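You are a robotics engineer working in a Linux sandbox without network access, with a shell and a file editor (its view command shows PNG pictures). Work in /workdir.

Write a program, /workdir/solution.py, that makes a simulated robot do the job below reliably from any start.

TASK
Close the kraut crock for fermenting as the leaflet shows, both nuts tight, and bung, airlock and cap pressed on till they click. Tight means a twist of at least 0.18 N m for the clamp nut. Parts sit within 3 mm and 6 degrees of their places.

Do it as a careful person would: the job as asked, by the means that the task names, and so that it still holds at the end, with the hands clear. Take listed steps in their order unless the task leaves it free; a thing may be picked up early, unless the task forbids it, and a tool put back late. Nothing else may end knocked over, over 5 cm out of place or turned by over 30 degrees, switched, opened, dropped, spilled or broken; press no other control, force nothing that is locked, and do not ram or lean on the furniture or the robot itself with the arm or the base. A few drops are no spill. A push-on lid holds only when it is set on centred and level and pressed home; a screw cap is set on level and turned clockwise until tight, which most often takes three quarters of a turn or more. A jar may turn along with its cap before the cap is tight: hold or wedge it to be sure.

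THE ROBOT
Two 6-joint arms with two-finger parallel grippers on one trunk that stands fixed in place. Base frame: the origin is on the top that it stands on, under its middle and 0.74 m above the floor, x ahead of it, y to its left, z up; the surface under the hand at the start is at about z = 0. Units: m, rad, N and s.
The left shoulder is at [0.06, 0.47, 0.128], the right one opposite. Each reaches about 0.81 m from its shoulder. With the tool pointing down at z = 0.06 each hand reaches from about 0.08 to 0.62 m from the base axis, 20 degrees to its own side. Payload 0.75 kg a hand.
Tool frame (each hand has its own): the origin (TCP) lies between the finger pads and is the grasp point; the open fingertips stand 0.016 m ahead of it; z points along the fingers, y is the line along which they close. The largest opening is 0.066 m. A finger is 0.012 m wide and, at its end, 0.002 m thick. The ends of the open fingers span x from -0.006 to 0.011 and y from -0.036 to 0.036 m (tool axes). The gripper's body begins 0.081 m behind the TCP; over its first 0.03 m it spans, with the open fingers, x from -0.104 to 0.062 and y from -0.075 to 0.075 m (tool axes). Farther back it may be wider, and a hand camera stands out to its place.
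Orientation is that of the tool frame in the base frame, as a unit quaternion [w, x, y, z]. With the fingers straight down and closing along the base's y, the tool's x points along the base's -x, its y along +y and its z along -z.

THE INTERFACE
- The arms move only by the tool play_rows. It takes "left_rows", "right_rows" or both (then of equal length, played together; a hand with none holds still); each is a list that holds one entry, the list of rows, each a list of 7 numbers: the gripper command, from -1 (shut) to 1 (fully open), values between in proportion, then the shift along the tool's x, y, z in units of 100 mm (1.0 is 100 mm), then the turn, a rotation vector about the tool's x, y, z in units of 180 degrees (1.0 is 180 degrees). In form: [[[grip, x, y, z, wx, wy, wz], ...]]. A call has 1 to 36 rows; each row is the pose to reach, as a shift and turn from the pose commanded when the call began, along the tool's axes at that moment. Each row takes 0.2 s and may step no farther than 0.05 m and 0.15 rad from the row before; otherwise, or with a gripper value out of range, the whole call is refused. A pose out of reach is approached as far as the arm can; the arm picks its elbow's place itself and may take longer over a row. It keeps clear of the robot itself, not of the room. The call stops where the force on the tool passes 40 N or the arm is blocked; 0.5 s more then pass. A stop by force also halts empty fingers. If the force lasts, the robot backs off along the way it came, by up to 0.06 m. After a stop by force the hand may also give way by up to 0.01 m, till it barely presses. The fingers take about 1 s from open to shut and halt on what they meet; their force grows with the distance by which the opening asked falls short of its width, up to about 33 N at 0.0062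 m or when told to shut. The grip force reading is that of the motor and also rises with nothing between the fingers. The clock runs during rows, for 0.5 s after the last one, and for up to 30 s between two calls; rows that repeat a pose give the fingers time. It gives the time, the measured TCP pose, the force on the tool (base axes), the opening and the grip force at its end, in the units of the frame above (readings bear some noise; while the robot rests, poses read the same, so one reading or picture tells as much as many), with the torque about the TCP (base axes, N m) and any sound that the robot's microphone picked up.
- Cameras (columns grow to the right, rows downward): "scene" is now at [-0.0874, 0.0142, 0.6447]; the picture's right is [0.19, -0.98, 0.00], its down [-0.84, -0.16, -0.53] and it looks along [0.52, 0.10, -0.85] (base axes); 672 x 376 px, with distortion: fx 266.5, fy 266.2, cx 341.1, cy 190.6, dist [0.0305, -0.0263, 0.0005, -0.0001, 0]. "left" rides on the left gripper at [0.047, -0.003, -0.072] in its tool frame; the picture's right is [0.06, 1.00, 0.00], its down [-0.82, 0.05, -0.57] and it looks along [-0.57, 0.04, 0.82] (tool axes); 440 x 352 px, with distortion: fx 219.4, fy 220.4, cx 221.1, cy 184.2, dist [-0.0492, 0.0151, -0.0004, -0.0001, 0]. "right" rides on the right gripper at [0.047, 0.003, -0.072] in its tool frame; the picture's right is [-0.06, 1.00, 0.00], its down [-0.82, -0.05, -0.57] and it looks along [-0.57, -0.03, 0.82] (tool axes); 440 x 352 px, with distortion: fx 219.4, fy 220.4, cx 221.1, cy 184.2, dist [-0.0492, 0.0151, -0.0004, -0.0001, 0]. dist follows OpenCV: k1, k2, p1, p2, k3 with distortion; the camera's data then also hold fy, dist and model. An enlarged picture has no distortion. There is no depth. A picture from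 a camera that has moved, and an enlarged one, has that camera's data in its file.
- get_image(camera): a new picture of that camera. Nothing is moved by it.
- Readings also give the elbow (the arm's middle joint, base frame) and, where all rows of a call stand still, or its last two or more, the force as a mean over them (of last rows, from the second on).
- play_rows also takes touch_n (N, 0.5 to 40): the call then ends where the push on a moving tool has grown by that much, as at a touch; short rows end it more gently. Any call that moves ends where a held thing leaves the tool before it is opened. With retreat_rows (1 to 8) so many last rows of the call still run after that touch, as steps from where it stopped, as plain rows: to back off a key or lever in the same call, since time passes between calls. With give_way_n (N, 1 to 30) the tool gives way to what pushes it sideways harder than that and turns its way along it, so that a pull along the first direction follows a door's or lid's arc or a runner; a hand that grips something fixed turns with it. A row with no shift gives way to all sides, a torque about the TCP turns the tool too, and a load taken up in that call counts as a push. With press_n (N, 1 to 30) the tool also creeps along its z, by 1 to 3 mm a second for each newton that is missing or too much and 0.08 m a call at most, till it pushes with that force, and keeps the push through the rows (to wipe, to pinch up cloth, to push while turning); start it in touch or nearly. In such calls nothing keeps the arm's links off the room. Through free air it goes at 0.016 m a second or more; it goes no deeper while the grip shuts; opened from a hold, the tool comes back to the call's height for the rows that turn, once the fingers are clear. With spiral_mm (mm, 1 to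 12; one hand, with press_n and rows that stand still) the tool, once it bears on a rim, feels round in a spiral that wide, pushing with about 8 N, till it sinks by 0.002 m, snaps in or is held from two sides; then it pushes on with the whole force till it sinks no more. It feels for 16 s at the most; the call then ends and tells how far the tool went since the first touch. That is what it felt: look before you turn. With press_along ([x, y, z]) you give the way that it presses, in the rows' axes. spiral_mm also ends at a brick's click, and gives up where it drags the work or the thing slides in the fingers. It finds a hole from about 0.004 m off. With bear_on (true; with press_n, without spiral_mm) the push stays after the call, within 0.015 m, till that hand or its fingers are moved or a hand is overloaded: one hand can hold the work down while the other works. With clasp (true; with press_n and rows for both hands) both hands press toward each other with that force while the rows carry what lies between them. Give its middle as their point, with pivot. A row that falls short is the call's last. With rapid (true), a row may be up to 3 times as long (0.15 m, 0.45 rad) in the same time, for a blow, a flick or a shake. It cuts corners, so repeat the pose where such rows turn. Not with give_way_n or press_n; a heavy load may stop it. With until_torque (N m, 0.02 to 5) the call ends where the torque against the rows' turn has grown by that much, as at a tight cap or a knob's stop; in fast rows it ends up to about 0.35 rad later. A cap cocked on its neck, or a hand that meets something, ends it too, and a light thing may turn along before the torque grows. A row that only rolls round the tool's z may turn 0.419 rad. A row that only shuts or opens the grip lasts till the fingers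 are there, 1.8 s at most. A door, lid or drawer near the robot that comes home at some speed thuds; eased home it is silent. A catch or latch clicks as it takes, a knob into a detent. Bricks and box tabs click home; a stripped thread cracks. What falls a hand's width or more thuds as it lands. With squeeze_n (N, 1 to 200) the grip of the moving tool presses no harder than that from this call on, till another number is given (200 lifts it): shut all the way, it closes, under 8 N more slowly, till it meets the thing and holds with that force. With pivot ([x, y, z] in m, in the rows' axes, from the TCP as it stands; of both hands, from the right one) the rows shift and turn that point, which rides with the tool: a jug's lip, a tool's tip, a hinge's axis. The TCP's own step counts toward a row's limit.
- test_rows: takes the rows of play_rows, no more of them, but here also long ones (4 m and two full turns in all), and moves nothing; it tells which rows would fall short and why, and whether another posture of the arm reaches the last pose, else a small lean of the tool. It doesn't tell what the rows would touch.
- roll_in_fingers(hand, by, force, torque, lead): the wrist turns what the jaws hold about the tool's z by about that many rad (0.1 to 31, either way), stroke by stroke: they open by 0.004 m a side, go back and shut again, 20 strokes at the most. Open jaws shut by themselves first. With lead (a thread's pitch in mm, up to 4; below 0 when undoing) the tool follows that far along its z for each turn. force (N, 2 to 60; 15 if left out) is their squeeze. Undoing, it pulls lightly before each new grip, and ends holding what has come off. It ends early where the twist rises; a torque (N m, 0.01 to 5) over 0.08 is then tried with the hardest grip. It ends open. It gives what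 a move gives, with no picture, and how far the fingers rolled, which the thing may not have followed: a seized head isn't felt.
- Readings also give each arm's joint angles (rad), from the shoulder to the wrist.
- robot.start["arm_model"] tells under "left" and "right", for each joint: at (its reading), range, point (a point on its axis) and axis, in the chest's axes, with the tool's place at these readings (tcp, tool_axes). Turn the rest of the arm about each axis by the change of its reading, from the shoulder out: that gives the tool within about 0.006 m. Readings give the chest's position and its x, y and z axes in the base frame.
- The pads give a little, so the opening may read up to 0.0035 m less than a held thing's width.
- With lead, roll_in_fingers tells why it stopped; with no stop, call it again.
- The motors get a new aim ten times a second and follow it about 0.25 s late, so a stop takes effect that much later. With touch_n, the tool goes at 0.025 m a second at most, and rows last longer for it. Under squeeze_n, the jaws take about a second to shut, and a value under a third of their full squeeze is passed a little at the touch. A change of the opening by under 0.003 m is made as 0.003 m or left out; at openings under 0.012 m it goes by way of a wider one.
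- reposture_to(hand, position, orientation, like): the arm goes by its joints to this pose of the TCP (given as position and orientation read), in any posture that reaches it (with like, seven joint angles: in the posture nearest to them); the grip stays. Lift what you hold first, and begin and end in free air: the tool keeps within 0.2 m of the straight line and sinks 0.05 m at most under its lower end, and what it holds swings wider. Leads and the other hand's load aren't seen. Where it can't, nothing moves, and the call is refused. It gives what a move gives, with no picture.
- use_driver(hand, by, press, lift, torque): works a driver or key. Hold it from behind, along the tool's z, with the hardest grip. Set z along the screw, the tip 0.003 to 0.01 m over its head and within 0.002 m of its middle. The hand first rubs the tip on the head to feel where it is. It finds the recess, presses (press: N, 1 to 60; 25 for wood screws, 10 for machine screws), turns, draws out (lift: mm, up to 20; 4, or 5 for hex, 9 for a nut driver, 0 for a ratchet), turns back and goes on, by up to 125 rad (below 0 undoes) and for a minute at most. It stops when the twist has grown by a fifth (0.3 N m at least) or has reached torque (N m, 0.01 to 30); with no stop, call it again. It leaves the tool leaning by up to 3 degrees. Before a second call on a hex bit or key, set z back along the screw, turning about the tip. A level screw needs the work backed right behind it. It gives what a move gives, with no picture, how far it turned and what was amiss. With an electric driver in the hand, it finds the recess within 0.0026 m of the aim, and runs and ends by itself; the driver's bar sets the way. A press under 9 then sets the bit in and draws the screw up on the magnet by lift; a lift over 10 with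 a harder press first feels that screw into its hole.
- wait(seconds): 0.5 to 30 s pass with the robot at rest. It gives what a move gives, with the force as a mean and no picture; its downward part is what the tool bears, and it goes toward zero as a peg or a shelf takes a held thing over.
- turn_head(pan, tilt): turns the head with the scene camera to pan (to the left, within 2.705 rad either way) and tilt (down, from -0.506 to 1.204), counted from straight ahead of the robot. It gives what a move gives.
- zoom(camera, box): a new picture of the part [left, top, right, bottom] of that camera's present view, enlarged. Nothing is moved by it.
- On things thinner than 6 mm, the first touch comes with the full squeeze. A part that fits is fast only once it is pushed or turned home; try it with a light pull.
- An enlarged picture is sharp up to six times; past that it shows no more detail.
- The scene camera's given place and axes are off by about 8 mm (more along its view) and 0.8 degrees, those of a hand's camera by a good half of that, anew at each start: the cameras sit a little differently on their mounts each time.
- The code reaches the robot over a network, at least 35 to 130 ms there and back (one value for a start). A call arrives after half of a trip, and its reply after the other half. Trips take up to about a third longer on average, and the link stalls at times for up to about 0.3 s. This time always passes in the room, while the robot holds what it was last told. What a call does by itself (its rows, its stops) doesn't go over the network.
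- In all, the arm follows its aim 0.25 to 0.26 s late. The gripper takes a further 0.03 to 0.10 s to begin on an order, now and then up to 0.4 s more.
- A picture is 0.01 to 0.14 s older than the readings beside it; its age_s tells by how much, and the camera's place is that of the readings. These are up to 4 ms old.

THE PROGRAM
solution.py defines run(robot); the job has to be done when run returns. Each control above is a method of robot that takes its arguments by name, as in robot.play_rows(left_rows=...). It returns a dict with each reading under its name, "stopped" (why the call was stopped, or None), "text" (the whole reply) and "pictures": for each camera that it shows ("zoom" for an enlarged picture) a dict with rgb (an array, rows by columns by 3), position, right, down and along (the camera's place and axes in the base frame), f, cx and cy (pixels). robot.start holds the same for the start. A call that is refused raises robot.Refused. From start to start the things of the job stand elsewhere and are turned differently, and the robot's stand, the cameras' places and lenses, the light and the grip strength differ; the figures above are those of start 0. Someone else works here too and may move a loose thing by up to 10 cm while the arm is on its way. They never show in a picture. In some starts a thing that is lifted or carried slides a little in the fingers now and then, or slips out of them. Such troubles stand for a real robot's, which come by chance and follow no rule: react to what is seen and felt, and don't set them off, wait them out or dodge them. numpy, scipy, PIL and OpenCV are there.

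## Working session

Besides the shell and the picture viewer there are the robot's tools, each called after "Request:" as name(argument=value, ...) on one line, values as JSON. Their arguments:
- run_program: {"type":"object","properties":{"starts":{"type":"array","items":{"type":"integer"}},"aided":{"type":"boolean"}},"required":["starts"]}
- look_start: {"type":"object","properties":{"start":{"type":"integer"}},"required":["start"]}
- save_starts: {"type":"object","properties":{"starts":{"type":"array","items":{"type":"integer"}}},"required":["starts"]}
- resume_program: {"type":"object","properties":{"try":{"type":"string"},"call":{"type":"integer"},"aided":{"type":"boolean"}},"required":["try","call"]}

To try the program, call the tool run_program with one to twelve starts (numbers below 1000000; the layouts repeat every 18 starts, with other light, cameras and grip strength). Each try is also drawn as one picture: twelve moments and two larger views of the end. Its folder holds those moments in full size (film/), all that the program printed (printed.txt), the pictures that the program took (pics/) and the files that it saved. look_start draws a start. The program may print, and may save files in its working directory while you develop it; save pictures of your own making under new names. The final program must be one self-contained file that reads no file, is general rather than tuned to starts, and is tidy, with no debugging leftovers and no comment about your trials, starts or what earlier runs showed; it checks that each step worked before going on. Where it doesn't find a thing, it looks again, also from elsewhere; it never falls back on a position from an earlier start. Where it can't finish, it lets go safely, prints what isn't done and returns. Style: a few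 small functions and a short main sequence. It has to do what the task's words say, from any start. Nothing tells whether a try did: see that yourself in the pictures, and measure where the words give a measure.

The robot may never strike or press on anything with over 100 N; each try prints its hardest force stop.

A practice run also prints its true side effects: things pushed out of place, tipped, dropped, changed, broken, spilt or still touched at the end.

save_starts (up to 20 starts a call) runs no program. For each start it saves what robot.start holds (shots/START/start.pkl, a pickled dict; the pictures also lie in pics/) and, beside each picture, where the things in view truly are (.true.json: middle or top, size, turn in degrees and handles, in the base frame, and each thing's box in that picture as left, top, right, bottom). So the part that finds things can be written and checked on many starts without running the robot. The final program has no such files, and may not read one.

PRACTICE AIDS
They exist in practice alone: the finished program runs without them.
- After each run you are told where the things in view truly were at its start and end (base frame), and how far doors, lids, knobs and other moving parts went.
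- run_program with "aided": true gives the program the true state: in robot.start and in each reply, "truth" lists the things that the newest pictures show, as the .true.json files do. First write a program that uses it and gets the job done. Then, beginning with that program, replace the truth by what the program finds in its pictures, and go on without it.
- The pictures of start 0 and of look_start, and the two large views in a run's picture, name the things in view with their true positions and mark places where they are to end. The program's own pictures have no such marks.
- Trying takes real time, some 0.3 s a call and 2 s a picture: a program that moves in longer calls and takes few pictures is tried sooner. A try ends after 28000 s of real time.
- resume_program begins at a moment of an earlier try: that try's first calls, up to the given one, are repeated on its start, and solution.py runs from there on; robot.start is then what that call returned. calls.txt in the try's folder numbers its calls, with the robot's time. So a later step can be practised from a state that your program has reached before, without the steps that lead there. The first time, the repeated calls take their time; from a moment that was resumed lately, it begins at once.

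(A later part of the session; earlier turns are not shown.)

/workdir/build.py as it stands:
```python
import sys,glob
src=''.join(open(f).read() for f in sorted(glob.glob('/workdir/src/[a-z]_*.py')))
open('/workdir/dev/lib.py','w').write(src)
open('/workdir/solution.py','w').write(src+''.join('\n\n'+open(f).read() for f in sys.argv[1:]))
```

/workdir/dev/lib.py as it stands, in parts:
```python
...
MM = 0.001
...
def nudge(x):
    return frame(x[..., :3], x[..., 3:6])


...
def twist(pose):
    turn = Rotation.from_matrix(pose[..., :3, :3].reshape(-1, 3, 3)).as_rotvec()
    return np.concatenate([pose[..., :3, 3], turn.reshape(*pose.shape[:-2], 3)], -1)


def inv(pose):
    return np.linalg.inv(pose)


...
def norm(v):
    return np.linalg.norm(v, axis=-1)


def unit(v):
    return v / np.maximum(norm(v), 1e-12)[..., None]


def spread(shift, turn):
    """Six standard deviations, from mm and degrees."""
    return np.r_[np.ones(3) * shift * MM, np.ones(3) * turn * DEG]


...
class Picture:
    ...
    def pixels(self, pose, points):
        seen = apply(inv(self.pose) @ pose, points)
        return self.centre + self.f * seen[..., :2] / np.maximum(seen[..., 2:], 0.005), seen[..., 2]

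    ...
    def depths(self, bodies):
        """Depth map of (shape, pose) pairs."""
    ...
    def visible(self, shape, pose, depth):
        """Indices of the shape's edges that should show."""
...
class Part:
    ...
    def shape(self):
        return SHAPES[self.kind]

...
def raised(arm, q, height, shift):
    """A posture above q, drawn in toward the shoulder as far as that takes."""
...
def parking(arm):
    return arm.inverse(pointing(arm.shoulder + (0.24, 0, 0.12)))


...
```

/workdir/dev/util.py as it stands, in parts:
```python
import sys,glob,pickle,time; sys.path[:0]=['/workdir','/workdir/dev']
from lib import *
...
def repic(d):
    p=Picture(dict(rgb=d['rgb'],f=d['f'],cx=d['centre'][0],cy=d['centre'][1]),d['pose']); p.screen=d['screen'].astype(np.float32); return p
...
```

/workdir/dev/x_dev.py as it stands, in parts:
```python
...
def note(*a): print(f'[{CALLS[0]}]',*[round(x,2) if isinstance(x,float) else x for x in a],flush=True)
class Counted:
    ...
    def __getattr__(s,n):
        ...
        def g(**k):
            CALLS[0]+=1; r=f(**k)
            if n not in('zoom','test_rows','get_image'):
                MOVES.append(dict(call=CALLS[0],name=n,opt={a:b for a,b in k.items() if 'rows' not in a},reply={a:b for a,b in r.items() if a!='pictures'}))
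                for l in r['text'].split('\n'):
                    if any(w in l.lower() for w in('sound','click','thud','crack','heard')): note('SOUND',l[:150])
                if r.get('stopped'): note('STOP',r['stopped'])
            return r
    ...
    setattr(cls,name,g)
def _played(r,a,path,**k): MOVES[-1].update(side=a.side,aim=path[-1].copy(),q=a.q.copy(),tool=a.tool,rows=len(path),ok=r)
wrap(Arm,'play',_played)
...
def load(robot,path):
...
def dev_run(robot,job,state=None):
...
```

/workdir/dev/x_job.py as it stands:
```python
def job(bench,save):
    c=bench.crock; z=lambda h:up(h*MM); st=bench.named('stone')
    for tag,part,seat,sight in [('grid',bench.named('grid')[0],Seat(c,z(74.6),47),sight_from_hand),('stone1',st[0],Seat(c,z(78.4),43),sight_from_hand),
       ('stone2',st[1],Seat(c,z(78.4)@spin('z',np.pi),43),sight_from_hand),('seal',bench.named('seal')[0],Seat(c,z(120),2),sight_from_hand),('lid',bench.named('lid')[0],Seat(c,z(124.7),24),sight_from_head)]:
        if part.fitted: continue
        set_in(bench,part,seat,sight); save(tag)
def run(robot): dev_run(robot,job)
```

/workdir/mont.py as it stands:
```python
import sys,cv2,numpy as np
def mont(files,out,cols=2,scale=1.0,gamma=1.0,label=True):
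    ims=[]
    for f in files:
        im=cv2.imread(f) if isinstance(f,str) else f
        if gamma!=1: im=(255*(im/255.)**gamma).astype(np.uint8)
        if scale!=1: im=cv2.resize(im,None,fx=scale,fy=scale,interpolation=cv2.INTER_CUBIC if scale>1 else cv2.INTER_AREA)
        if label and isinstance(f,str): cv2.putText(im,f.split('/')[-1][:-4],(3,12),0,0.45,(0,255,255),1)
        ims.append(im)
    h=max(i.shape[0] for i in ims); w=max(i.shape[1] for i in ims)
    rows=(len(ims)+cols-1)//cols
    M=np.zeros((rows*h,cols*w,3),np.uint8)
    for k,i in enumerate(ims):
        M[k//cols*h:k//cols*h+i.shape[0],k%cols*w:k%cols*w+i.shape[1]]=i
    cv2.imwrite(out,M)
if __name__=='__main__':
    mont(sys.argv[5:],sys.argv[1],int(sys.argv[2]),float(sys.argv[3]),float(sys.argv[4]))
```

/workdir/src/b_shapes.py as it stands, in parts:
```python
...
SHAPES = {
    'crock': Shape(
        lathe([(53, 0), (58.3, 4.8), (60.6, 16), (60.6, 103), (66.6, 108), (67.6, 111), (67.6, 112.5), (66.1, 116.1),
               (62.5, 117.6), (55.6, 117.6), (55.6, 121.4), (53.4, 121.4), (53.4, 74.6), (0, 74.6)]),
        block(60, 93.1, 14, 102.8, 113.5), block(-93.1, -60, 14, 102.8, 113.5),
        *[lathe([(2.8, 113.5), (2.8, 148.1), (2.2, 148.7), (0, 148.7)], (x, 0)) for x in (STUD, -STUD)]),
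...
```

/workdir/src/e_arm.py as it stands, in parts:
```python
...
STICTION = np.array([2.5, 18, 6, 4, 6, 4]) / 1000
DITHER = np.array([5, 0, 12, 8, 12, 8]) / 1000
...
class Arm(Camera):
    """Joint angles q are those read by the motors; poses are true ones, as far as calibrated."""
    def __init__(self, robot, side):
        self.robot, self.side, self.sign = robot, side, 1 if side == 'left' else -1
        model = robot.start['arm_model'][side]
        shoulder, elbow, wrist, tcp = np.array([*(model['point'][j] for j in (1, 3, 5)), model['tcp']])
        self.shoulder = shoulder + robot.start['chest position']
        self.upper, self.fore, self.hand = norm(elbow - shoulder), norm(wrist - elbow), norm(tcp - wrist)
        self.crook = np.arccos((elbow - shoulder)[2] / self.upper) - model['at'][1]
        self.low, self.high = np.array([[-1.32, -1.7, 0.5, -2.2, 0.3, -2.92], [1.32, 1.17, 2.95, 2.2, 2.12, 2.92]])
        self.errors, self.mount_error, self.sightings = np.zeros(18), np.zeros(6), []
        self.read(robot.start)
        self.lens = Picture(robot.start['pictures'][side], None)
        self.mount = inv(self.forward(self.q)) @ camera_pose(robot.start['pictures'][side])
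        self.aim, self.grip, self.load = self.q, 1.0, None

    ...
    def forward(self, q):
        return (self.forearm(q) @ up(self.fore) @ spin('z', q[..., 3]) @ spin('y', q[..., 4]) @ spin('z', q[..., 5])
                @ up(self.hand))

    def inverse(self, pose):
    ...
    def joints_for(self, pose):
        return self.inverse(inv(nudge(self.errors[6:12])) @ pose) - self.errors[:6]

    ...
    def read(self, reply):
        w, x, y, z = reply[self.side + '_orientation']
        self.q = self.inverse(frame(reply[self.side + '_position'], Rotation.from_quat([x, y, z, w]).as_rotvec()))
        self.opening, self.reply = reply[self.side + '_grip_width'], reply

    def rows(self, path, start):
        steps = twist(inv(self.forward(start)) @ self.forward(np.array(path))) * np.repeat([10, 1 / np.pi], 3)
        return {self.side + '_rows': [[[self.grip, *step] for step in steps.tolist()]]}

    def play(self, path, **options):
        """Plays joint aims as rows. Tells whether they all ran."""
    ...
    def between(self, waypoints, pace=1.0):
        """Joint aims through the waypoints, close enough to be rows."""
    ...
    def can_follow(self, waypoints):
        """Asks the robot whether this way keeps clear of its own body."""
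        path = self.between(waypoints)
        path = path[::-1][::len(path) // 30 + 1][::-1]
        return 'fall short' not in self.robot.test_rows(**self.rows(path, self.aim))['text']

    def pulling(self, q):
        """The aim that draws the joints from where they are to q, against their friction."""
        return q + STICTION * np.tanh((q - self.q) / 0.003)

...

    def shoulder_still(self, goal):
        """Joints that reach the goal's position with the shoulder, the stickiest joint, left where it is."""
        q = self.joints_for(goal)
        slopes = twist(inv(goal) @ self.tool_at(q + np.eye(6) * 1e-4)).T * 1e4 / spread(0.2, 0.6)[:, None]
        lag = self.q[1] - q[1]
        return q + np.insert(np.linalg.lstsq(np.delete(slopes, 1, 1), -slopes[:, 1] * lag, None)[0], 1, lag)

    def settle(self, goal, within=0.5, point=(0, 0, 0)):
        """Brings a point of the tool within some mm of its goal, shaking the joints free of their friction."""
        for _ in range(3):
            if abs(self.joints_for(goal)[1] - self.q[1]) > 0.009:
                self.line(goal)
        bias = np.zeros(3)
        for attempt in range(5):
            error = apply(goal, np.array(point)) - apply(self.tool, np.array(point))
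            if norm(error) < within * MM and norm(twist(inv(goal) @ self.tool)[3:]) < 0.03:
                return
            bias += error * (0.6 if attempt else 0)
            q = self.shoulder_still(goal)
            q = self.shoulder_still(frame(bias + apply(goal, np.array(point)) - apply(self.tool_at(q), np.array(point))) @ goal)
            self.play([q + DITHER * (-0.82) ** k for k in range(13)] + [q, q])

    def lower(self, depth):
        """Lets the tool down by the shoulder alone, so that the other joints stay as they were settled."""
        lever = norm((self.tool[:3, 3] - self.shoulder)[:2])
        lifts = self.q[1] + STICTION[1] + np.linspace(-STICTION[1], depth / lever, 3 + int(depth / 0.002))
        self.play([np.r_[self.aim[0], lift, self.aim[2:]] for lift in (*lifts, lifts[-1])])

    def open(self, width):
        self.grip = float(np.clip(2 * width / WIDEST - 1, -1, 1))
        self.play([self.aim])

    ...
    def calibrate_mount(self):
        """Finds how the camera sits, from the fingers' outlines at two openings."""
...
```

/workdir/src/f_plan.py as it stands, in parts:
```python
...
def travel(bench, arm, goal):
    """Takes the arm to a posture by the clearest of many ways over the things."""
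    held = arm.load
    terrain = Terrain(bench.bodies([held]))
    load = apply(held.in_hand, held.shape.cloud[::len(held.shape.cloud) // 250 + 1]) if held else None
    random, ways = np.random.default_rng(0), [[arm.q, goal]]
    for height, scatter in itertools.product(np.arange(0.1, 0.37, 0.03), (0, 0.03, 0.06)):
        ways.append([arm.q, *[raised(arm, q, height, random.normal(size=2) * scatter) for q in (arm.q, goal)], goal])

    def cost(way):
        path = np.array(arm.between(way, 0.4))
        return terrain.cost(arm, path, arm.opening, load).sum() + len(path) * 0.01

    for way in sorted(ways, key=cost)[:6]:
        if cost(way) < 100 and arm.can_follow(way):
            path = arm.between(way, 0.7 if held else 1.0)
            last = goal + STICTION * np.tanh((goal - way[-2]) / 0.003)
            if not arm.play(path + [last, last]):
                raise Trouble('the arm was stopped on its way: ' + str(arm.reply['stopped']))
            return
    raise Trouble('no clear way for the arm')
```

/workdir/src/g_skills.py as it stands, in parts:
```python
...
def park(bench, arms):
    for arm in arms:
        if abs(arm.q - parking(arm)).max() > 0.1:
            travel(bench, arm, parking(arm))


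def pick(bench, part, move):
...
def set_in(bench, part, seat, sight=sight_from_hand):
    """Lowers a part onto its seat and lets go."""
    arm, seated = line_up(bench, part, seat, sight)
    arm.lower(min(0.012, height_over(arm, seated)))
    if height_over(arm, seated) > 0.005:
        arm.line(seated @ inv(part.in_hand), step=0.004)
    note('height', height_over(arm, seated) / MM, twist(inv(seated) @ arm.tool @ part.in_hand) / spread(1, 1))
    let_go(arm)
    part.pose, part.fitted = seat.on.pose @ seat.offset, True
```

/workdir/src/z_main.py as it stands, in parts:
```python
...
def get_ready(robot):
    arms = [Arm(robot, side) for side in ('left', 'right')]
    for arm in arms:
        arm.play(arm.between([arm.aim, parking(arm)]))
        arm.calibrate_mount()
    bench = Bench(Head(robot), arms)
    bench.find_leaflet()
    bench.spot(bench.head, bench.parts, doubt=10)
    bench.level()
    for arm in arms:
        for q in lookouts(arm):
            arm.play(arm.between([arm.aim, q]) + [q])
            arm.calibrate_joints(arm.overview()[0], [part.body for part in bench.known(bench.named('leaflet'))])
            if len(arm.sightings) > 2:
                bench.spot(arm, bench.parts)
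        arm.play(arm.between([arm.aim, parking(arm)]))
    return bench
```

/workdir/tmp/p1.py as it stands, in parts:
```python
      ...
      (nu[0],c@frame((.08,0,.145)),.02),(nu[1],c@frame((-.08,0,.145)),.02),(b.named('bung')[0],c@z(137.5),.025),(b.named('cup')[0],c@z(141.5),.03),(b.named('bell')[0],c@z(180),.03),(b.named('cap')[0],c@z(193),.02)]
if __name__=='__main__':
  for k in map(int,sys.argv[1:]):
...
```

```bash
cd /workdir && tail -12 runs/014_start0/calls.txt | cut -c1-400; python3 - <<'E'
import pickle,numpy as np
np.set_printoptions(suppress=True,precision=3,linewidth=200)
L=pickle.load(open('runs/014_start0/log.pkl','rb'))
print(L['moves'][-1]['reply']['text'])
for m in L['moves']:
    if m['call']>60 and 'side' in m:
        s=m['side']; r=m['reply']
        print(m['call'],m['rows'],(m['aim']-m['q'])*1e3,m['tool'][:3,3],r[s+'_force'],r[s+'_moment'],r[s+'_grip_width'],r[s+'_grasp_force'])
E
```

```text
92 147.3 s play_rows
93 150.9 s play_rows
94 154.6 s play_rows
95 155.6 s play_rows
96 157.4 s play_rows
97 157.5 s zoom
98 158.1 s test_rows
99 158.2 s test_rows
100 158.3 s test_rows
101 158.4 s test_rows
102 158.5 s test_rows
103 158.7 s test_rows
clock: 157.4
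left_position: [0.4558, 0.3845, 0.0727]
left_orientation: [-0.01, -0.102, 0.994, -0.033]
left_force: [-1.3, 0.8, -10.8]
left_moment: [-0.1, -0.39, -0.01]
left_grip_width: 0.0148
left_grasp_force: 32.5
left_joint angles: [0.178, 0.262, 0.0, 1.761, 0.075, 1.122, 0.351]
left_elbow: [0.1929, 0.4462, 0.4029]
right_position: [0.2987, -0.4712, 0.2462]
right_orientation: [-0.003, 0.003, 1.0, 0.011]
right_force: [2.0, 0.4, 0.3]
right_moment: [-0.02, -0.02, -0.01]
right_grip_width: 0.0661
right_grasp_force: 0.0
right_joint angles: [-0.023, -0.391, 0.0, 1.902, 0.021, 1.637, -0.017]
right_elbow: [0.0008, -0.4691, 0.4279]
left joints allow a turn about the tool's z of: [3.316, -2.618]
chest position: [-0.0001, -0.0001, 0.1279]
chest axes: [[1.0, 0.0, 0.0], [0.0, 1.0, 0.0], [0.0, 0.0, 1.0]]
head pan, tilt: [-0.002, 1.0]
61 1 [-12.436  -2.647  -3.957  13.976   2.437 -11.587] [0.308 0.47  0.246] [4.1, 0.1, -0.8] [0.04, -0.23, 0.0] 0.0281 0.0
63 9 [-1.475 14.39   9.983 -0.104 -5.191 -4.638] [0.245 0.328 0.081] [1.3, -0.2, 7.4] [0.27, 0.32, -0.1] 0.0281 0.1
65 4 [ -4.04   16.478   8.318   8.941  -6.576 -11.372] [0.245 0.329 0.061] [-0.1, -1.6, 8.5] [0.29, 0.32, -0.01] 0.0281 0.2
66 4 [ 2.004 21.526  4.663  0.442 -4.189  6.067] [0.245 0.329 0.039] [1.4, -1.2, 8.0] [0.25, 0.28, -0.03] 0.0281 0.1
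67 2 [ 6.224 20.017  6.328 -5.993 -5.466 13.073] [0.245 0.328 0.037] [1.4, -0.9, 8.6] [0.3, 0.32, 0.0] 0.0281 0.0
68 15 [ 0.195 -1.187 -0.341  1.94  -1.065 -4.342] [0.244 0.329 0.035] [-0.1, 2.0, -5.5] [-0.2, -0.14, 0.04] 0.0281 0.1
69 1 [-1.519 -0.513 -0.638  4.581 -0.925 -7.824] [0.244 0.329 0.036] [4.5, -4.7, -0.2] [0.17, 0.21, -0.03] 0.0124 33.6
70 6 [  1.466  -7.946 -13.756   0.265   7.651   3.977] [0.243 0.33  0.081] [-0.2, -0.8, -12.5] [-0.24, -0.28, 0.04] 0.0124 33.4
73 19 [-0.332 11.52   7.288 -3.099 -5.142 -0.503] [0.306 0.109 0.169] [2.3, -2.3, 7.1] [0.38, 0.17, 0.04] 0.0124 32.9
75 15 [ 2.798 -0.331 -0.485 -7.417 -2.145  0.986] [0.305 0.109 0.165] [0.8, 0.2, -0.1] [0.04, -0.12, -0.04] 0.0124 32.8
77 15 [ 0.4   -0.512  4.254 -1.024 -3.329  2.74 ] [0.305 0.108 0.161] [4.6, -7.6, 6.3] [0.37, 0.2, -0.02] 0.0124 33.2
78 15 [ 1.496 -0.501  0.413 -3.521 -1.76   1.361] [0.304 0.109 0.16 ] [0.2, -0.4, 0.4] [0.13, 0.17, -0.01] 0.0124 33.2
79 15 [ 1.548  0.678 -2.376 -3.531 -0.904 -0.378] [0.304 0.109 0.16 ] [-1.1, 1.6, 0.0] [0.18, 0.19, -0.04] 0.0124 33.0
80 15 [ 1.469 -0.971 -0.966 -1.762 -2.475 -0.722] [0.304 0.108 0.16 ] [-1.6, 1.2, -1.5] [0.02, -0.09, 0.03] 0.0124 33.1
81 15 [ 0.91   0.919 -2.994 -4.507 -0.836 -0.81 ] [0.305 0.109 0.16 ] [-3.3, 5.6, -3.6] [-0.11, 0.02, 0.0] 0.0124 32.9
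82 10 [ 1.596 13.222 -3.293 -2.967  0.508  0.648] [0.305 0.108 0.146] [-3.1, 5.4, 0.5] [0.14, 0.1, -0.05] 0.0124 32.7
83 11 [ 2.03  11.169  7.436 -7.073 -6.723  3.547] [0.305 0.109 0.111] [3.6, -3.9, 10.6] [0.31, 0.27, -0.05] 0.0124 32.4
84 1 [ 2.74  11.362  6.032 -5.28  -4.47   6.302] [0.305 0.108 0.111] [2.0, -1.6, 5.7] [0.38, 0.17, -0.03] 0.0275 0.3
85 6 [  1.227 -28.548  -6.691  -3.682   0.241   4.346] [0.304 0.109 0.151] [-0.7, 0.7, -9.0] [-0.3, -0.3, 0.05] 0.0275 0.0
86 1 [  1.627 -27.556  -6.42   -4.687   0.741   4.94 ] [0.304 0.109 0.151] [-0.5, -0.2, -8.0] [-0.26, -0.29, 0.02] 0.0275 0.0
88 15 [-2.581  9.438  3.556 11.957 -4.326 -5.937] [0.464 0.382 0.075] [-0.4, 0.2, 5.1] [0.08, 0.06, -0.02] 0.0275 0.0
90 3 [ -3.729  11.837   4.128  15.773  -1.626 -13.529] [0.466 0.381 0.055] [3.3, 1.2, 6.3] [0.03, 0.4, -0.06] 0.0275 0.0
91 3 [ -3.172  13.265   4.183  15.893  -3.582 -12.413] [0.465 0.381 0.034] [2.9, -0.9, 6.8] [0.13, 0.38, -0.05] 0.0275 0.1
92 15 [ -2.603  -1.214   0.375  14.374  -3.783 -10.868] [0.465 0.381 0.033] [-1.9, 1.2, 0.1] [-0.07, 0.04, 0.03] 0.0275 0.0
93 15 [ -3.219   0.961  -3.296  16.756  -1.173 -12.789] [0.465 0.382 0.033] [-5.2, 0.4, 0.4] [0.02, -0.18, 0.01] 0.0275 0.1
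94 15 [-1.387 -0.207 -1.84  12.575  0.037 -4.831] [0.466 0.382 0.033] [-2.0, 0.3, -0.5] [-0.1, -0.15, 0.04] 0.0275 0.0
95 1 [-0.688 -1.456  0.165 13.115 -2.617 -4.336] [0.466 0.382 0.033] [-0.3, -1.4, 0.6] [0.15, -0.04, 0.0] 0.0148 32.5
96 6 [ -0.995 -32.421  -8.87   14.594  -1.799  -7.671] [0.463 0.381 0.072] [-1.3, 0.8, -10.8] [-0.1, -0.39, -0.01] 0.0148 32.5
```

```bash
cd /workdir && cat > tmp/k1.py <<'E'
import sys; sys.path.insert(0,'dev')
from util import *
np.set_printoptions(precision=3)
L=pickle.load(open(sys.argv[1],'rb'))
for side in('left','right'):
    a=Arm(Fake,side)
    ms=[m for m in L['moves'] if m.get('side')==side]
    if len(ms)<12: continue
    q=np.array([m['q'] for m in ms]); aim=np.array([m['aim'] for m in ms]); W=np.array([np.r_[m['reply'][side+'_force'],m['reply'][side+'_moment']] for m in ms])
    tau=[]
    for qq,w in zip(q,W):
        T=a.forward(qq); D=a.forward(qq+np.eye(6)*1e-6)
        J=np.c_[(D[:,:3,3]-T[:3,3])*1e6,twist(D@inv(T))[:,3:]*1e6]; tau.append(-J@w)
    tau=np.array(tau)
    def res(p): return (a.inverse(nudge(p[:6])@a.forward(aim))-q)*p[6:12]-tau
    r=least_squares(lambda p:res(p).ravel(),np.r_[np.zeros(6),np.ones(6)*100],loss='soft_l1',f_scale=.2,x_scale=np.r_[[.001]*6,[10]*6])
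    print(side,r.x[:6]/spread(1,1),r.x[6:],'rms',res(r.x).std(0),'tau sd',tau.std(0))
    d=(a.inverse(nudge(r.x[:6])@a.forward(aim))-q)*1e3
    for m,x,y in list(zip(ms,d,tau))[-22:]: print(m['call'],m['rows'],x.round(1),y.round(2))
E
python3 tmp/k1.py runs/014_start0/log.pkl
```

```text
left [ 6.616 -4.459  8.382 -1.164  0.501  0.909] [ -1.112  76.955 442.142   0.791   5.746   0.009] rms [0.348 1.347 1.217 0.173 1.5   0.031] tau sd [0.348 1.703 2.833 0.172 1.509 0.031]
69 1 [ 21.6   2.2  -0.5 -25.7  -7.3  19.8] [ 0.22  0.28  2.24  0.16  1.   -0.02]
70 6 [ 29.6  -6.6 -12.4 -25.9   1.6  29.4] [ 0.13 -2.4  -2.84  0.07  0.36  0.02]
73 19 [ 24.9   4.2   7.1 -22.4  -8.2  11.7] [-0.32  2.52  2.49 -0.1   0.26  0.06]
75 15 [ 28.3  -7.8  -0.6 -26.8  -5.4  13.2] [-0.3  -0.02  0.07 -0.28  0.09 -0.04]
77 15 [ 25.6  -7.9   4.1 -20.4  -6.6  15.1] [ 0.16  1.99  3.62  0.13  1.38 -0.  ]
78 15 [ 26.7  -7.9   0.2 -22.9  -5.   13.7] [ 0.03 -0.05  0.02  0.08 -0.11  0.  ]
79 15 [ 26.8  -6.7  -2.6 -22.9  -4.1  11.9] [ 0.06 -0.19 -0.73  0.05 -0.65 -0.03]
80 15 [ 26.7  -8.4  -1.1 -21.2  -5.7  11.6] [ 0.26 -0.55 -0.88  0.03 -0.35  0.03]
81 15 [ 26.2  -6.5  -3.2 -23.9  -4.1  11.5] [-0.14 -1.25 -2.58 -0.05 -1.23 -0.  ]
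82 10 [ 25.8   6.   -3.9 -22.   -2.5  12.7] [-0.11  0.16 -1.59 -0.11 -1.41 -0.04]
83 11 [ 24.8   4.5   6.2 -27.2  -9.5  16.8] [-0.32  4.25  4.19 -0.01  0.69 -0.03]
84 1 [ 25.5   4.6   4.8 -25.4  -7.3  19.6] [-0.31  2.09  1.96 -0.17  0.11 -0.01]
85 6 [ 26.8 -36.   -6.7 -23.4  -3.1  16.9] [ 0.04 -3.43 -2.5  -0.11  0.21  0.03]
86 1 [ 27.2 -35.   -6.4 -24.4  -2.6  17.5] [ 0.21 -3.06 -2.03 -0.05  0.34  0.  ]
88 15 [ 18.3  18.1   4.5 -12.2  -8.   10.1] [-0.03  1.97  1.18 -0.04 -0.14 -0.02]
90 3 [16.1 20.8  4.7 -9.2 -5.2  3.1] [-0.7   2.38  2.32 -0.22  0.24 -0.04]
91 3 [ 15.5  22.5   4.3 -10.1  -7.    4.9] [ 0.17  2.65  2.44  0.06  0.23 -0.03]
92 15 [ 16.3   8.    0.6 -11.8  -7.2   6.6] [-0.35 -0.18 -0.75 -0.07 -0.44  0.03]
93 15 [15.7 10.2 -3.  -9.4 -4.6  4.6] [ 0.26 -0.15 -1.59  0.02 -0.86 -0.  ]
94 15 [ 17.6   9.   -1.6 -13.6  -3.4  12.6] [ 0.01 -0.23 -0.69  0.08 -0.24  0.03]
95 1 [ 18.3   7.8   0.4 -13.1  -6.   13.1] [ 0.58  0.25  0.15  0.11  0.   -0.  ]
96 6 [ 20.8 -23.8  -7.6  -9.7  -5.4   8.3] [-0.2  -4.05 -2.98 -0.22  0.13 -0.04]
```

```bash
cd /workdir && cat > dev/x_t.py <<'E'
def job(bench,save):
    np.set_printoptions(precision=1)
    arm=bench.arms[0]; robot=arm.robot
    g=parking(arm); path=arm.between([arm.aim,raised(arm,arm.q,.25,(0,0)),g])
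    print(robot.test_rows(**arm.rows(path,arm.aim))['text'])
    print(robot.test_rows(**arm.rows([path[-1]+(0,1.2,-1.5,0,0,0)],arm.aim))['text'])
    arm.play(path)
    def dither(q): arm.play([q + DITHER*1.3 * (-0.82) ** k+np.array([0,.03,0,0,0,0])* (-0.82) ** k for k in range(17)] + [q, q]); print('dither',(arm.aim-arm.q)*1e3)
    for k in range(2): dither(arm.aim)
    for d in ([0,0,0,0,0,0],[.02,0,0,0,0,0],[-.5,.3,-.2,.2,0,1],[-.5,.3,-.2,.2,0,1]):
        T=arm.forward(g+d); x,y,z,w=Rotation.from_matrix(T[:3,:3]).as_quat(); t=arm.reply['clock']
        r=robot.reposture_to(hand='left',position=T[:3,3].tolist(),orientation=[w,x,y,z],like=np.insert(g+d,2,0).tolist()); arm.read(r); arm.aim=g+d
        print('repost',r['clock']-t,(arm.aim-arm.q)*1e3,r['text'][:80] if not r['text'].startswith('clock') else '')
        for k in range(2): dither(arm.aim)
def run(robot): dev_run(robot,job,'/workdir/runs/014_start0/state_grid.pkl')
E
python3 build.py dev/x_dev.py dev/x_t.py
```

```text
(no output)
```

Request:
resume_program(try="014_start0", call=85)

```text
start 0: the program ran to its end; ended at 188 s after 17 calls; force stops 0; side effects: none; picture: runs/015_start0/film.png
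truly, at the start (base frame, m): kraut crock middle [0.299, 0.114, 0.075], turned -105.0 degrees; pressing grid middle [0.235, 0.333, 0.019], turned 171.0 degrees; weight stone middle [0.457, 0.386, 0.016], turned -103.0 degrees; weight stone middle [0.472, 0.165, 0.016], turned 37.0 degrees; rubber seal middle [0.405, 0.564, 0.004], turned 166.0 degrees; crock lid middle [0.376, -0.151, 0.013], turned -91.0 degrees; airlock bell middle [0.497, 0.054, 0.015], turned -60.0 degrees; clamp nut middle [0.069, 0.177, 0.008], turned -13.0 degrees; clamp nut middle [0.422, 0.051, 0.008], turned 4.0 degrees; rubber bung middle [0.267, -0.229, 0.012], turned -174.0 degrees; airlock cup middle [0.155, 0.061, 0.017], turned -36.0 degrees; dust cap middle [0.149, -0.288, 0.006], turned -39.0 degrees; airlock holder middle [0.235, -0.07, 0.012], turned -90.0 degrees; kraut crock leaflet middle [0.644, 0.1, 0.133], turned -90.0 degrees
truly, at the end (base frame, m): kraut crock middle [0.299, 0.114, 0.075], turned -105.0 degrees; pressing grid middle [0.299, 0.114, 0.094], turned 154.0 degrees; weight stone middle [0.457, 0.386, 0.016], turned -103.0 degrees; weight stone middle [0.472, 0.165, 0.016], turned 37.0 degrees; rubber seal middle [0.405, 0.564, 0.004], turned 166.0 degrees; crock lid middle [0.376, -0.151, 0.013], turned -91.0 degrees; airlock bell middle [0.497, 0.054, 0.015], turned -60.0 degrees; clamp nut middle [0.069, 0.177, 0.008], turned -13.0 degrees; clamp nut middle [0.422, 0.051, 0.008], turned 4.0 degrees; rubber bung middle [0.267, -0.229, 0.012], turned -174.0 degrees; airlock cup middle [0.155, 0.061, 0.017], turned -36.0 degrees; dust cap middle [0.149, -0.288, 0.006], turned -39.0 degrees; kraut crock leaflet middle [0.644, 0.1, 0.133], turned -90.0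 degrees
every row is in reach
every row is in reach
dither [-15.3  -2.6  -5.3  13.9   1.7 -14.5]
dither [-15.8  -1.   -6.3  13.9   1.1 -14.9]
repost 0.8000000000000114 [-7.9 -1.5 -6.1  8.   1.6 -7.4] 
dither [ -0.8 -12.3  -5.9  -0.   -1.8  -2.8]
dither [  2.5 -15.8  -4.7  -2.   -1.5   0.4]
repost 0.9000000000000057 [  4.7 -14.   -5.5  -2.1  -0.5   0.6] 
dither [ -1.4 -13.1  -5.2   1.8   0.3  -3.3]
dither [  1.4 -14.4  -4.9  -0.2  -0.8   3.4]
repost 1.5 [ -2.2  -0.4 -13.1   2.7   1.5  10.8] 
dither [  1.  -14.2  -8.7  -0.6  -0.2   0.7]
dither [  0.3 -15.3  -6.6   1.   -1.4  -1.7]
repost 0.8000000000000114 [  0.4 -15.7  -5.5   1.   -2.1  -1.7] 
dither [ -1.4 -16.5  -6.4   0.3  -2.   -3.4]
dither [ -0.2 -16.1  -7.6   1.    0.7  -3.2]
```

```bash
cd /workdir && python3 - <<'E'
p='src/e_arm.py'; s=open(p).read()
s=s.replace("self.aim, self.grip, self.load = self.q, 1.0, None","self.aim, self.sag, self.grip, self.load = self.q, np.array([0, -0.014, -0.006, 0, 0, 0]), 1.0, None")
s=s.replace("""        return 'fall short' not in self.robot.test_rows(**self.rows(path, self.aim))['text']
""","""        return 'every row is in reach' in self.robot.test_rows(**self.rows(path, self.aim))['text']

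    def anchor(self):
        \"\"\"Commands the present aim outright, so that later rows count from a known pose.\"\"\"
        pose = self.forward(self.aim)
        self.read(self.robot.reposture_to(hand=self.side, position=pose[:3, 3].tolist(), like=np.insert(self.aim, 2, 0).tolist(),
                                          orientation=np.roll(Rotation.from_matrix(pose[:3, :3]).as_quat(), 1).tolist()))
""")
a=s.index('    def pulling(self, q):'); b=s.index('    def shoulder_still')
s=s[:a]+'''    def follow(self, path, free=True, **options):
        """Takes the joints along a path, drawing each against its friction; in free air it learns their sag."""
        path = np.array([self.q, *path])
        ways, mark = np.zeros_like(path), self.q
        for i, q in enumerate(path[1:], 1):
            moved = abs(q - mark) > 0.002
            ways[i], mark = np.where(moved, np.sign(q - mark), ways[i - 1]), np.where(moved, q, mark)
        aims = (path + self.sag + STICTION * ways)[1:]
        done = self.play([*aims, aims[-1]], **options)
        if done and free:
            self.sag = self.sag + 0.7 * (path[-1] - self.q) * abs(ways[-1])
        return done

    def line(self, goal, step=0.01, **options):
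        """Takes the tool straight to a pose."""
        start = self.tool
        way = twist(inv(start) @ goal)
        count = int(max(norm(way[:3]) / step, norm(way[3:]) / 0.08)) + 1
        return self.follow(self.joints_for(start @ nudge(np.outer(np.arange(1, count + 1) / count, way))), **options)

'''+s[b:]
s=s.replace("if norm(error) < within * MM and","if norm(error * (1, 1, 0.4)) < within * MM and")
s=s.replace("self.play([q + DITHER * (-0.82) ** k for k in range(13)] + [q, q])","self.play([q + self.sag + DITHER * (-0.82) ** k for k in range(13)] + [q + self.sag] * 2)")
s=s.replace("lifts = self.q[1] + STICTION[1] + np.linspace","lifts = self.q[1] + self.sag[1] + STICTION[1] + np.linspace")
open(p,'w').write(s)
p='src/f_plan.py'; s=open(p).read()
s=s.replace("""            path = arm.between(way, 0.7 if held else 1.0)
            last = goal + STICTION * np.tanh((goal - way[-2]) / 0.003)
            if not arm.play(path + [last, last]):
""","""            if not arm.follow(arm.between(way, 0.65 if held else 0.8)):
""")
open(p,'w').write(s)
p='src/z_main.py'; s=open(p).read()
s=s.replace("""        arm.play(arm.between([arm.aim, parking(arm)]))
        arm.calibrate_mount()""","""        arm.play(arm.between([arm.aim, parking(arm)]))
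        arm.anchor()
        arm.calibrate_mount()""")
open(p,'w').write(s)
p='src/g_skills.py'; s=open(p).read()
s=s.replace("""            travel(bench, arm, parking(arm))
""","""            travel(bench, arm, parking(arm))
            arm.anchor()
""")
s=s.replace("arm.line(seated @ inv(part.in_hand), step=0.004)","arm.line(seated @ inv(part.in_hand), step=0.004, free=False)")
open(p,'w').write(s)
p='dev/x_dev.py'; s=open(p).read()
s=s.replace("            if n not in('zoom'","            if n=='test_rows' and 'every row is in' not in r['text']: note('TEST',r['text'][:300])\n            if n not in('zoom'")
s=s.replace("tool=a.tool,","tool=a.tool,sag=a.sag.copy(),")
open(p,'w').write(s)
E
python3 build.py dev/x_dev.py dev/x_job.py && python3 -c "import solution"
```

```text
(no output)
```

Request:
run_program(starts=[0])

```text
start 0: the program ran to its end; ended at 154 s after 103 calls; force stops 0; side effects: kc weight is still touched; picture: runs/016_start0/film.png
truly, at the start (base frame, m): kraut crock middle [0.299, 0.114, 0.075], turned -105.0 degrees; pressing grid middle [0.235, 0.333, 0.019], turned 171.0 degrees; weight stone middle [0.457, 0.386, 0.016], turned -103.0 degrees; weight stone middle [0.472, 0.165, 0.016], turned 37.0 degrees; rubber seal middle [0.405, 0.564, 0.004], turned 166.0 degrees; crock lid middle [0.376, -0.151, 0.013], turned -91.0 degrees; airlock bell middle [0.497, 0.054, 0.015], turned -60.0 degrees; clamp nut middle [0.069, 0.177, 0.008], turned -13.0 degrees; clamp nut middle [0.422, 0.051, 0.008], turned 4.0 degrees; rubber bung middle [0.267, -0.229, 0.012], turned -174.0 degrees; airlock cup middle [0.155, 0.061, 0.017], turned -36.0 degrees; dust cap middle [0.149, -0.288, 0.006], turned -39.0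 degrees; airlock holder middle [0.235, -0.07, 0.012], turned -90.0 degrees; kraut crock leaflet middle [0.644, 0.1, 0.133], turned -90.0 degrees
truly, at the end (base frame, m): kraut crock middle [0.299, 0.114, 0.075], turned -105.0 degrees; pressing grid middle [0.298, 0.114, 0.094], turned 156.0 degrees; weight stone middle [0.454, 0.387, 0.058], turned -103.0 degrees; weight stone middle [0.472, 0.165, 0.016], turned 37.0 degrees; rubber seal middle [0.405, 0.564, 0.004], turned 166.0 degrees; crock lid middle [0.376, -0.151, 0.013], turned -91.0 degrees; airlock bell middle [0.497, 0.054, 0.015], turned -60.0 degrees; clamp nut middle [0.069, 0.177, 0.008], turned -13.0 degrees; clamp nut middle [0.422, 0.051, 0.008], turned 4.0 degrees; rubber bung middle [0.267, -0.229, 0.012], turned -174.0 degrees; airlock cup middle [0.155, 0.061, 0.017], turned -36.0 degrees; dust cap middle [0.149, -0.288, 0.006], turned -39.0 degrees; kraut crock leaflet middle [0.644, 0.1, 0.133], turned -90.0 degrees
[62] == saved ready
[66]   see grid 0.89 [-0.2  0.4 -0.3 -0.1 -0.   0. ]
[72]   see grid 0.97 [-0.   0.6 -0.  -0.5 -0.3 -0.1]
[75]   see grid 0.95 [-0.   0.3 -0.1  0.3  0.1 -0. ]
[75]   see crock 0.66 [-0.1 -0.   0.6 -0.2 -0.3  0.2]
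[78]   see grid 0.95 [ 0.   0.1 -0.   0.1  0.  -0. ]
[78]   see crock 0.76 [ 0.2 -0.1 -0.1  0.1  0.1 -0.1]
[85] height 1.07 [ 0.  -0.2  1.1  0.1  0.1 -0. ]
[87] == saved grid
[91]   see stone 0.96 [-0.5 -0.4 -0.3 -0.  -0.   0.2]
[97]   see stone 0.80 [ 1.   0.3 -0.7 -1.2 -1.2 -0.4]
[98] TEST left hand would fall short: row 15, 16 (row 15: joint 6 at its end (1 is at the shoulder); short by 0.007 m and 1.239 rad; another posture of the arm reaches the last pose)
[99] TEST left hand would fall short: row 15, 16 (row 15: joint 6 at its end (1 is at the shoulder); short by 0.007 m and 1.309 rad; another posture of the arm reaches the last pose)
[100] TEST left hand would fall short: row 16, 17 (row 16: joint 6 at its end (1 is at the shoulder); short by 0.007 m and 1.239 rad; another posture of the arm reaches the last pose)
[101] TEST left hand would fall short: row 16, 17 (row 16: joint 6 at its end (1 is at the shoulder); short by 0.008 m and 1.239 rad; another posture of the arm reaches the last pose)
[102] TEST left hand would fall short: row 16, 17, 18 (row 16: joint 6 at its end (1 is at the shoulder); short by 0.008 m and 1.222 rad; another posture of the arm reaches the last pose)
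[103] TEST left hand would fall short: row 16, 17, 18 (row 16: joint 6 at its end (1 is at the shoulder); short by 0.004 m and 1.1 rad; another posture of the arm reaches the last pose)
[103] EXC no clear way for the arm
```

```bash
cd /workdir && python3 - <<'E'
p='src/e_arm.py'; s=open(p).read()
s=s.replace("""        return {self.side + '_rows'""","""        for before, turn in zip(steps[:-1, 3:], steps[1:, 3:]):
            if norm(turn - before) > 1:
                turn -= 2 * unit(turn)
        return {self.side + '_rows'""")
open(p,'w').write(s)
E
sed -i "s#def run(robot): dev_run(robot,job.*#def run(robot): dev_run(robot,job,'/workdir/runs/016_start0/state_grid.pkl')#" dev/x_job.py; python3 build.py dev/x_dev.py dev/x_job.py && python3 -c "import solution"
```

```text
(no output)
```

Request:
resume_program(try="016_start0", call=87)

```text
start 0: the program ran to its end; ended at 387 s after 130 calls; force stops 0; side effects: none; picture: runs/017_start0/film.png
truly, at the start (base frame, m): kraut crock middle [0.299, 0.114, 0.075], turned -105.0 degrees; pressing grid middle [0.235, 0.333, 0.019], turned 171.0 degrees; weight stone middle [0.457, 0.386, 0.016], turned -103.0 degrees; weight stone middle [0.472, 0.165, 0.016], turned 37.0 degrees; rubber seal middle [0.405, 0.564, 0.004], turned 166.0 degrees; crock lid middle [0.376, -0.151, 0.013], turned -91.0 degrees; airlock bell middle [0.497, 0.054, 0.015], turned -60.0 degrees; clamp nut middle [0.069, 0.177, 0.008], turned -13.0 degrees; clamp nut middle [0.422, 0.051, 0.008], turned 4.0 degrees; rubber bung middle [0.267, -0.229, 0.012], turned -174.0 degrees; airlock cup middle [0.155, 0.061, 0.017], turned -36.0 degrees; dust cap middle [0.149, -0.288, 0.006], turned -39.0 degrees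; airlock holder middle [0.235, -0.07, 0.012], turned -90.0 degrees; kraut crock leaflet middle [0.644, 0.1, 0.133], turned -90.0 degrees
truly, at the end (base frame, m): kraut crock middle [0.299, 0.114, 0.075], turned -105.0 degrees; pressing grid middle [0.299, 0.114, 0.094], turned 156.0 degrees; weight stone middle [0.272, 0.121, 0.094], turned 75.0 degrees; weight stone middle [0.329, 0.104, 0.094], turned -105.0 degrees; rubber seal middle [0.3, 0.114, 0.119], turned 99.0 degrees; crock lid middle [0.298, 0.113, 0.136], turned -105.0 degrees; airlock bell middle [0.497, 0.054, 0.015], turned -60.0 degrees; clamp nut middle [0.069, 0.177, 0.008], turned -13.0 degrees; clamp nut middle [0.422, 0.051, 0.008], turned 4.0 degrees; rubber bung middle [0.267, -0.229, 0.012], turned -174.0 degrees; airlock cup middle [0.155, 0.061, 0.017], turned -36.0 degrees; dust cap middle [0.149, -0.288, 0.006], turned -39.0 degrees; airlock holder middle [0.235, -0.07, 0.012], turned -90.0 degrees; kraut crock leaflet middle [0.644, 0.1, 0.133], turned -90.0 degrees
[91]   see stone 0.97 [-0.3 -0.5 -0.1 -0.  -0.   0.2]
[97]   see stone 0.83 [ 1.   0.3 -0.6 -1.1 -1.2 -0.3]
[102]   see stone 0.38 [-0.3 -0.  -0.3 -0.2  0.5  2.2]
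[102]   see crock+ 0.68 [-0.3  0.5  0.1 -0.2  0.1  0.5]
[104]   see stone 0.49 [-0.4 -0.1  0.4  0.6  1.4  0.3]
[104]   see crock+ 0.72 [ 0.4  0.1 -0.1 -0.  -0.  -0.1]
[108] height 2.91 [-1.3 -0.3  2.9 -0.   0.3 -0.2]
[110] == saved stone1
[116]   see stone 0.94 [-1.4 -0.  -0.1 -0.1 -0.1  0.2]
[122]   see stone 0.73 [-1.2  0.2 -0.8 -1.1  2.6 -0.5]
[126]   see stone 0.83 [ 1.1  0.1 -0.3 -0.3 -2.7  0.2]
[126]   see crock+ 0.51 [ 0.2 -0.9 -0.4 -0.  -0.  -0.1]
[129]   see stone 0.88 [ 0.   0.  -0.   0.1 -0.  -0. ]
[129]   see crock+ 0.56 [-0.2 -0.2  0.1  0.1 -0.   0. ]
[137] height 0.43 [ 1.7  1.6  0.4  0.5 -0.4 -0.2]
[139] == saved stone2
[143]   see seal 0.75 [ 0.1 -0.3  0.  -0.1  0.2 -0. ]
[151]   see seal 0.69 [-1.7  0.4 -0.1 -0.3  0.2  1.5]
[155]   see seal 0.66 [-0.  -0.  -0.6  0.1  1.2  0. ]
[155]   see crock+ 0.44 [ 0.5 -1.6  0.2 -0.3 -0.  -0.1]
[157]   see seal 0.68 [-0.3  0.1  0.5  0.2 -1.3  0.1]
[157]   see crock+ 0.50 [-0.7  0.1  0.1 -0.1  0.5 -0.2]
[162] height 0.48 [ 0.3  0.2  0.5 -0.   0.4  0.1]
[164] == saved seal
[171]   see lid 0.93 [ 0.5 -0.2  0.5  0.1 -0.1  0.1]
[177]   see lid 0.82 [ 1.1  0.9  0.1 -0.3 -0.4  0. ]
[180]   see lid 0.90 [-0.   0.2 -0.   0.1 -0.   0. ]
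[194]   see lid 0.97 [-0.1 -0.7  0.8 -0.1  0.  -0.1]
[200]   see lid 0.93 [-0.8  0.8 -0.6 -0.2 -0.2 -0. ]
[204]   see lid 0.95 [-0.   0.1  0.   0.1 -0.1 -0.1]
[205]   see lid 0.98 [ 0.8  1.1 -1.1 -0.  -0.1 -0.1]
[205]   see crock+ 0.61 [0.5 0.8 0.3 0.4 0.4 0.2]
[207]   see lid 0.95 [-0. -0. -0. -0. -0. -0.]
[208]   see lid 0.98 [ 0.8  0.9 -1.  -0.1 -0.  -0.1]
[208]   see crock+ 0.60 [-0.1  0.   0.   0.1  0.1  0. ]
[215] height -0.51 [-0.9  0.4 -0.5  0.2  0.2 -0.2]
[217] == saved lid
```

```bash
cd /workdir && cat > dev/view.py <<'E'
"""view.py run cols scale call[:kind] ... : overlays of logged measurements"""
import sys; sys.path.insert(0,'/workdir/dev')
from util import *
import os
def entries(run): return pickle.load(open(glob.glob(f'/workdir/runs/{run}*/log.pkl')[0],'rb'))['log']
if __name__=='__main__':
    run,cols,scale=sys.argv[1],int(sys.argv[2]),float(sys.argv[3]); L=entries(run); ims=[]
    for spec in sys.argv[4:]:
        raw=spec.endswith('r'); c=int(spec.rstrip('r')); es=[e for e in L if e['call']==c]
        pic=repic(es[0]['pic']); im=cv2.resize((255*(pic.rgb[...,::-1]/255.)**.7).astype(np.uint8),None,fx=scale,fy=scale,interpolation=cv2.INTER_CUBIC if scale>1 else cv2.INTER_AREA)
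        for n,e in enumerate([] if raw else es):
            pic=repic(e['pic']); bodies=[(SHAPES[k],p) for k,p in zip(e['kinds'],e['poses'])]; D=pic.depths(bodies)
            for sh,T in bodies:
                for u,v in (pic.pixels(T,sh.points[pic.visible(sh,T,D)])[0]+.5)*scale-.5: cv2.circle(im,(int(round(u*8)),int(round(v*8))),5,[(0,255,0),(255,0,255),(0,255,255)][n%3],-1,cv2.LINE_AA,3)
        cv2.putText(im,spec+' '+' '.join('%s %.2f'%(e['kinds'][0],e['q']) for e in es),(3,14),0,.45,(0,255,255),1,cv2.LINE_AA); ims.append(im)
    h=max(i.shape[0] for i in ims); w=max(i.shape[1] for i in ims); out=np.zeros((h*-(-len(ims)//cols),w*cols,3),np.uint8)
    for n,i in enumerate(ims): out[n//cols*h:n//cols*h+i.shape[0],n%cols*w:n%cols*w+i.shape[1]]=i
    cv2.imwrite('/workdir/tmp/a.png',out)
E
rm -f tmp/a.png; python3 dev/view.py 017 3 1.1 102 104 129 155 204 208
```

```text
(no output)
```

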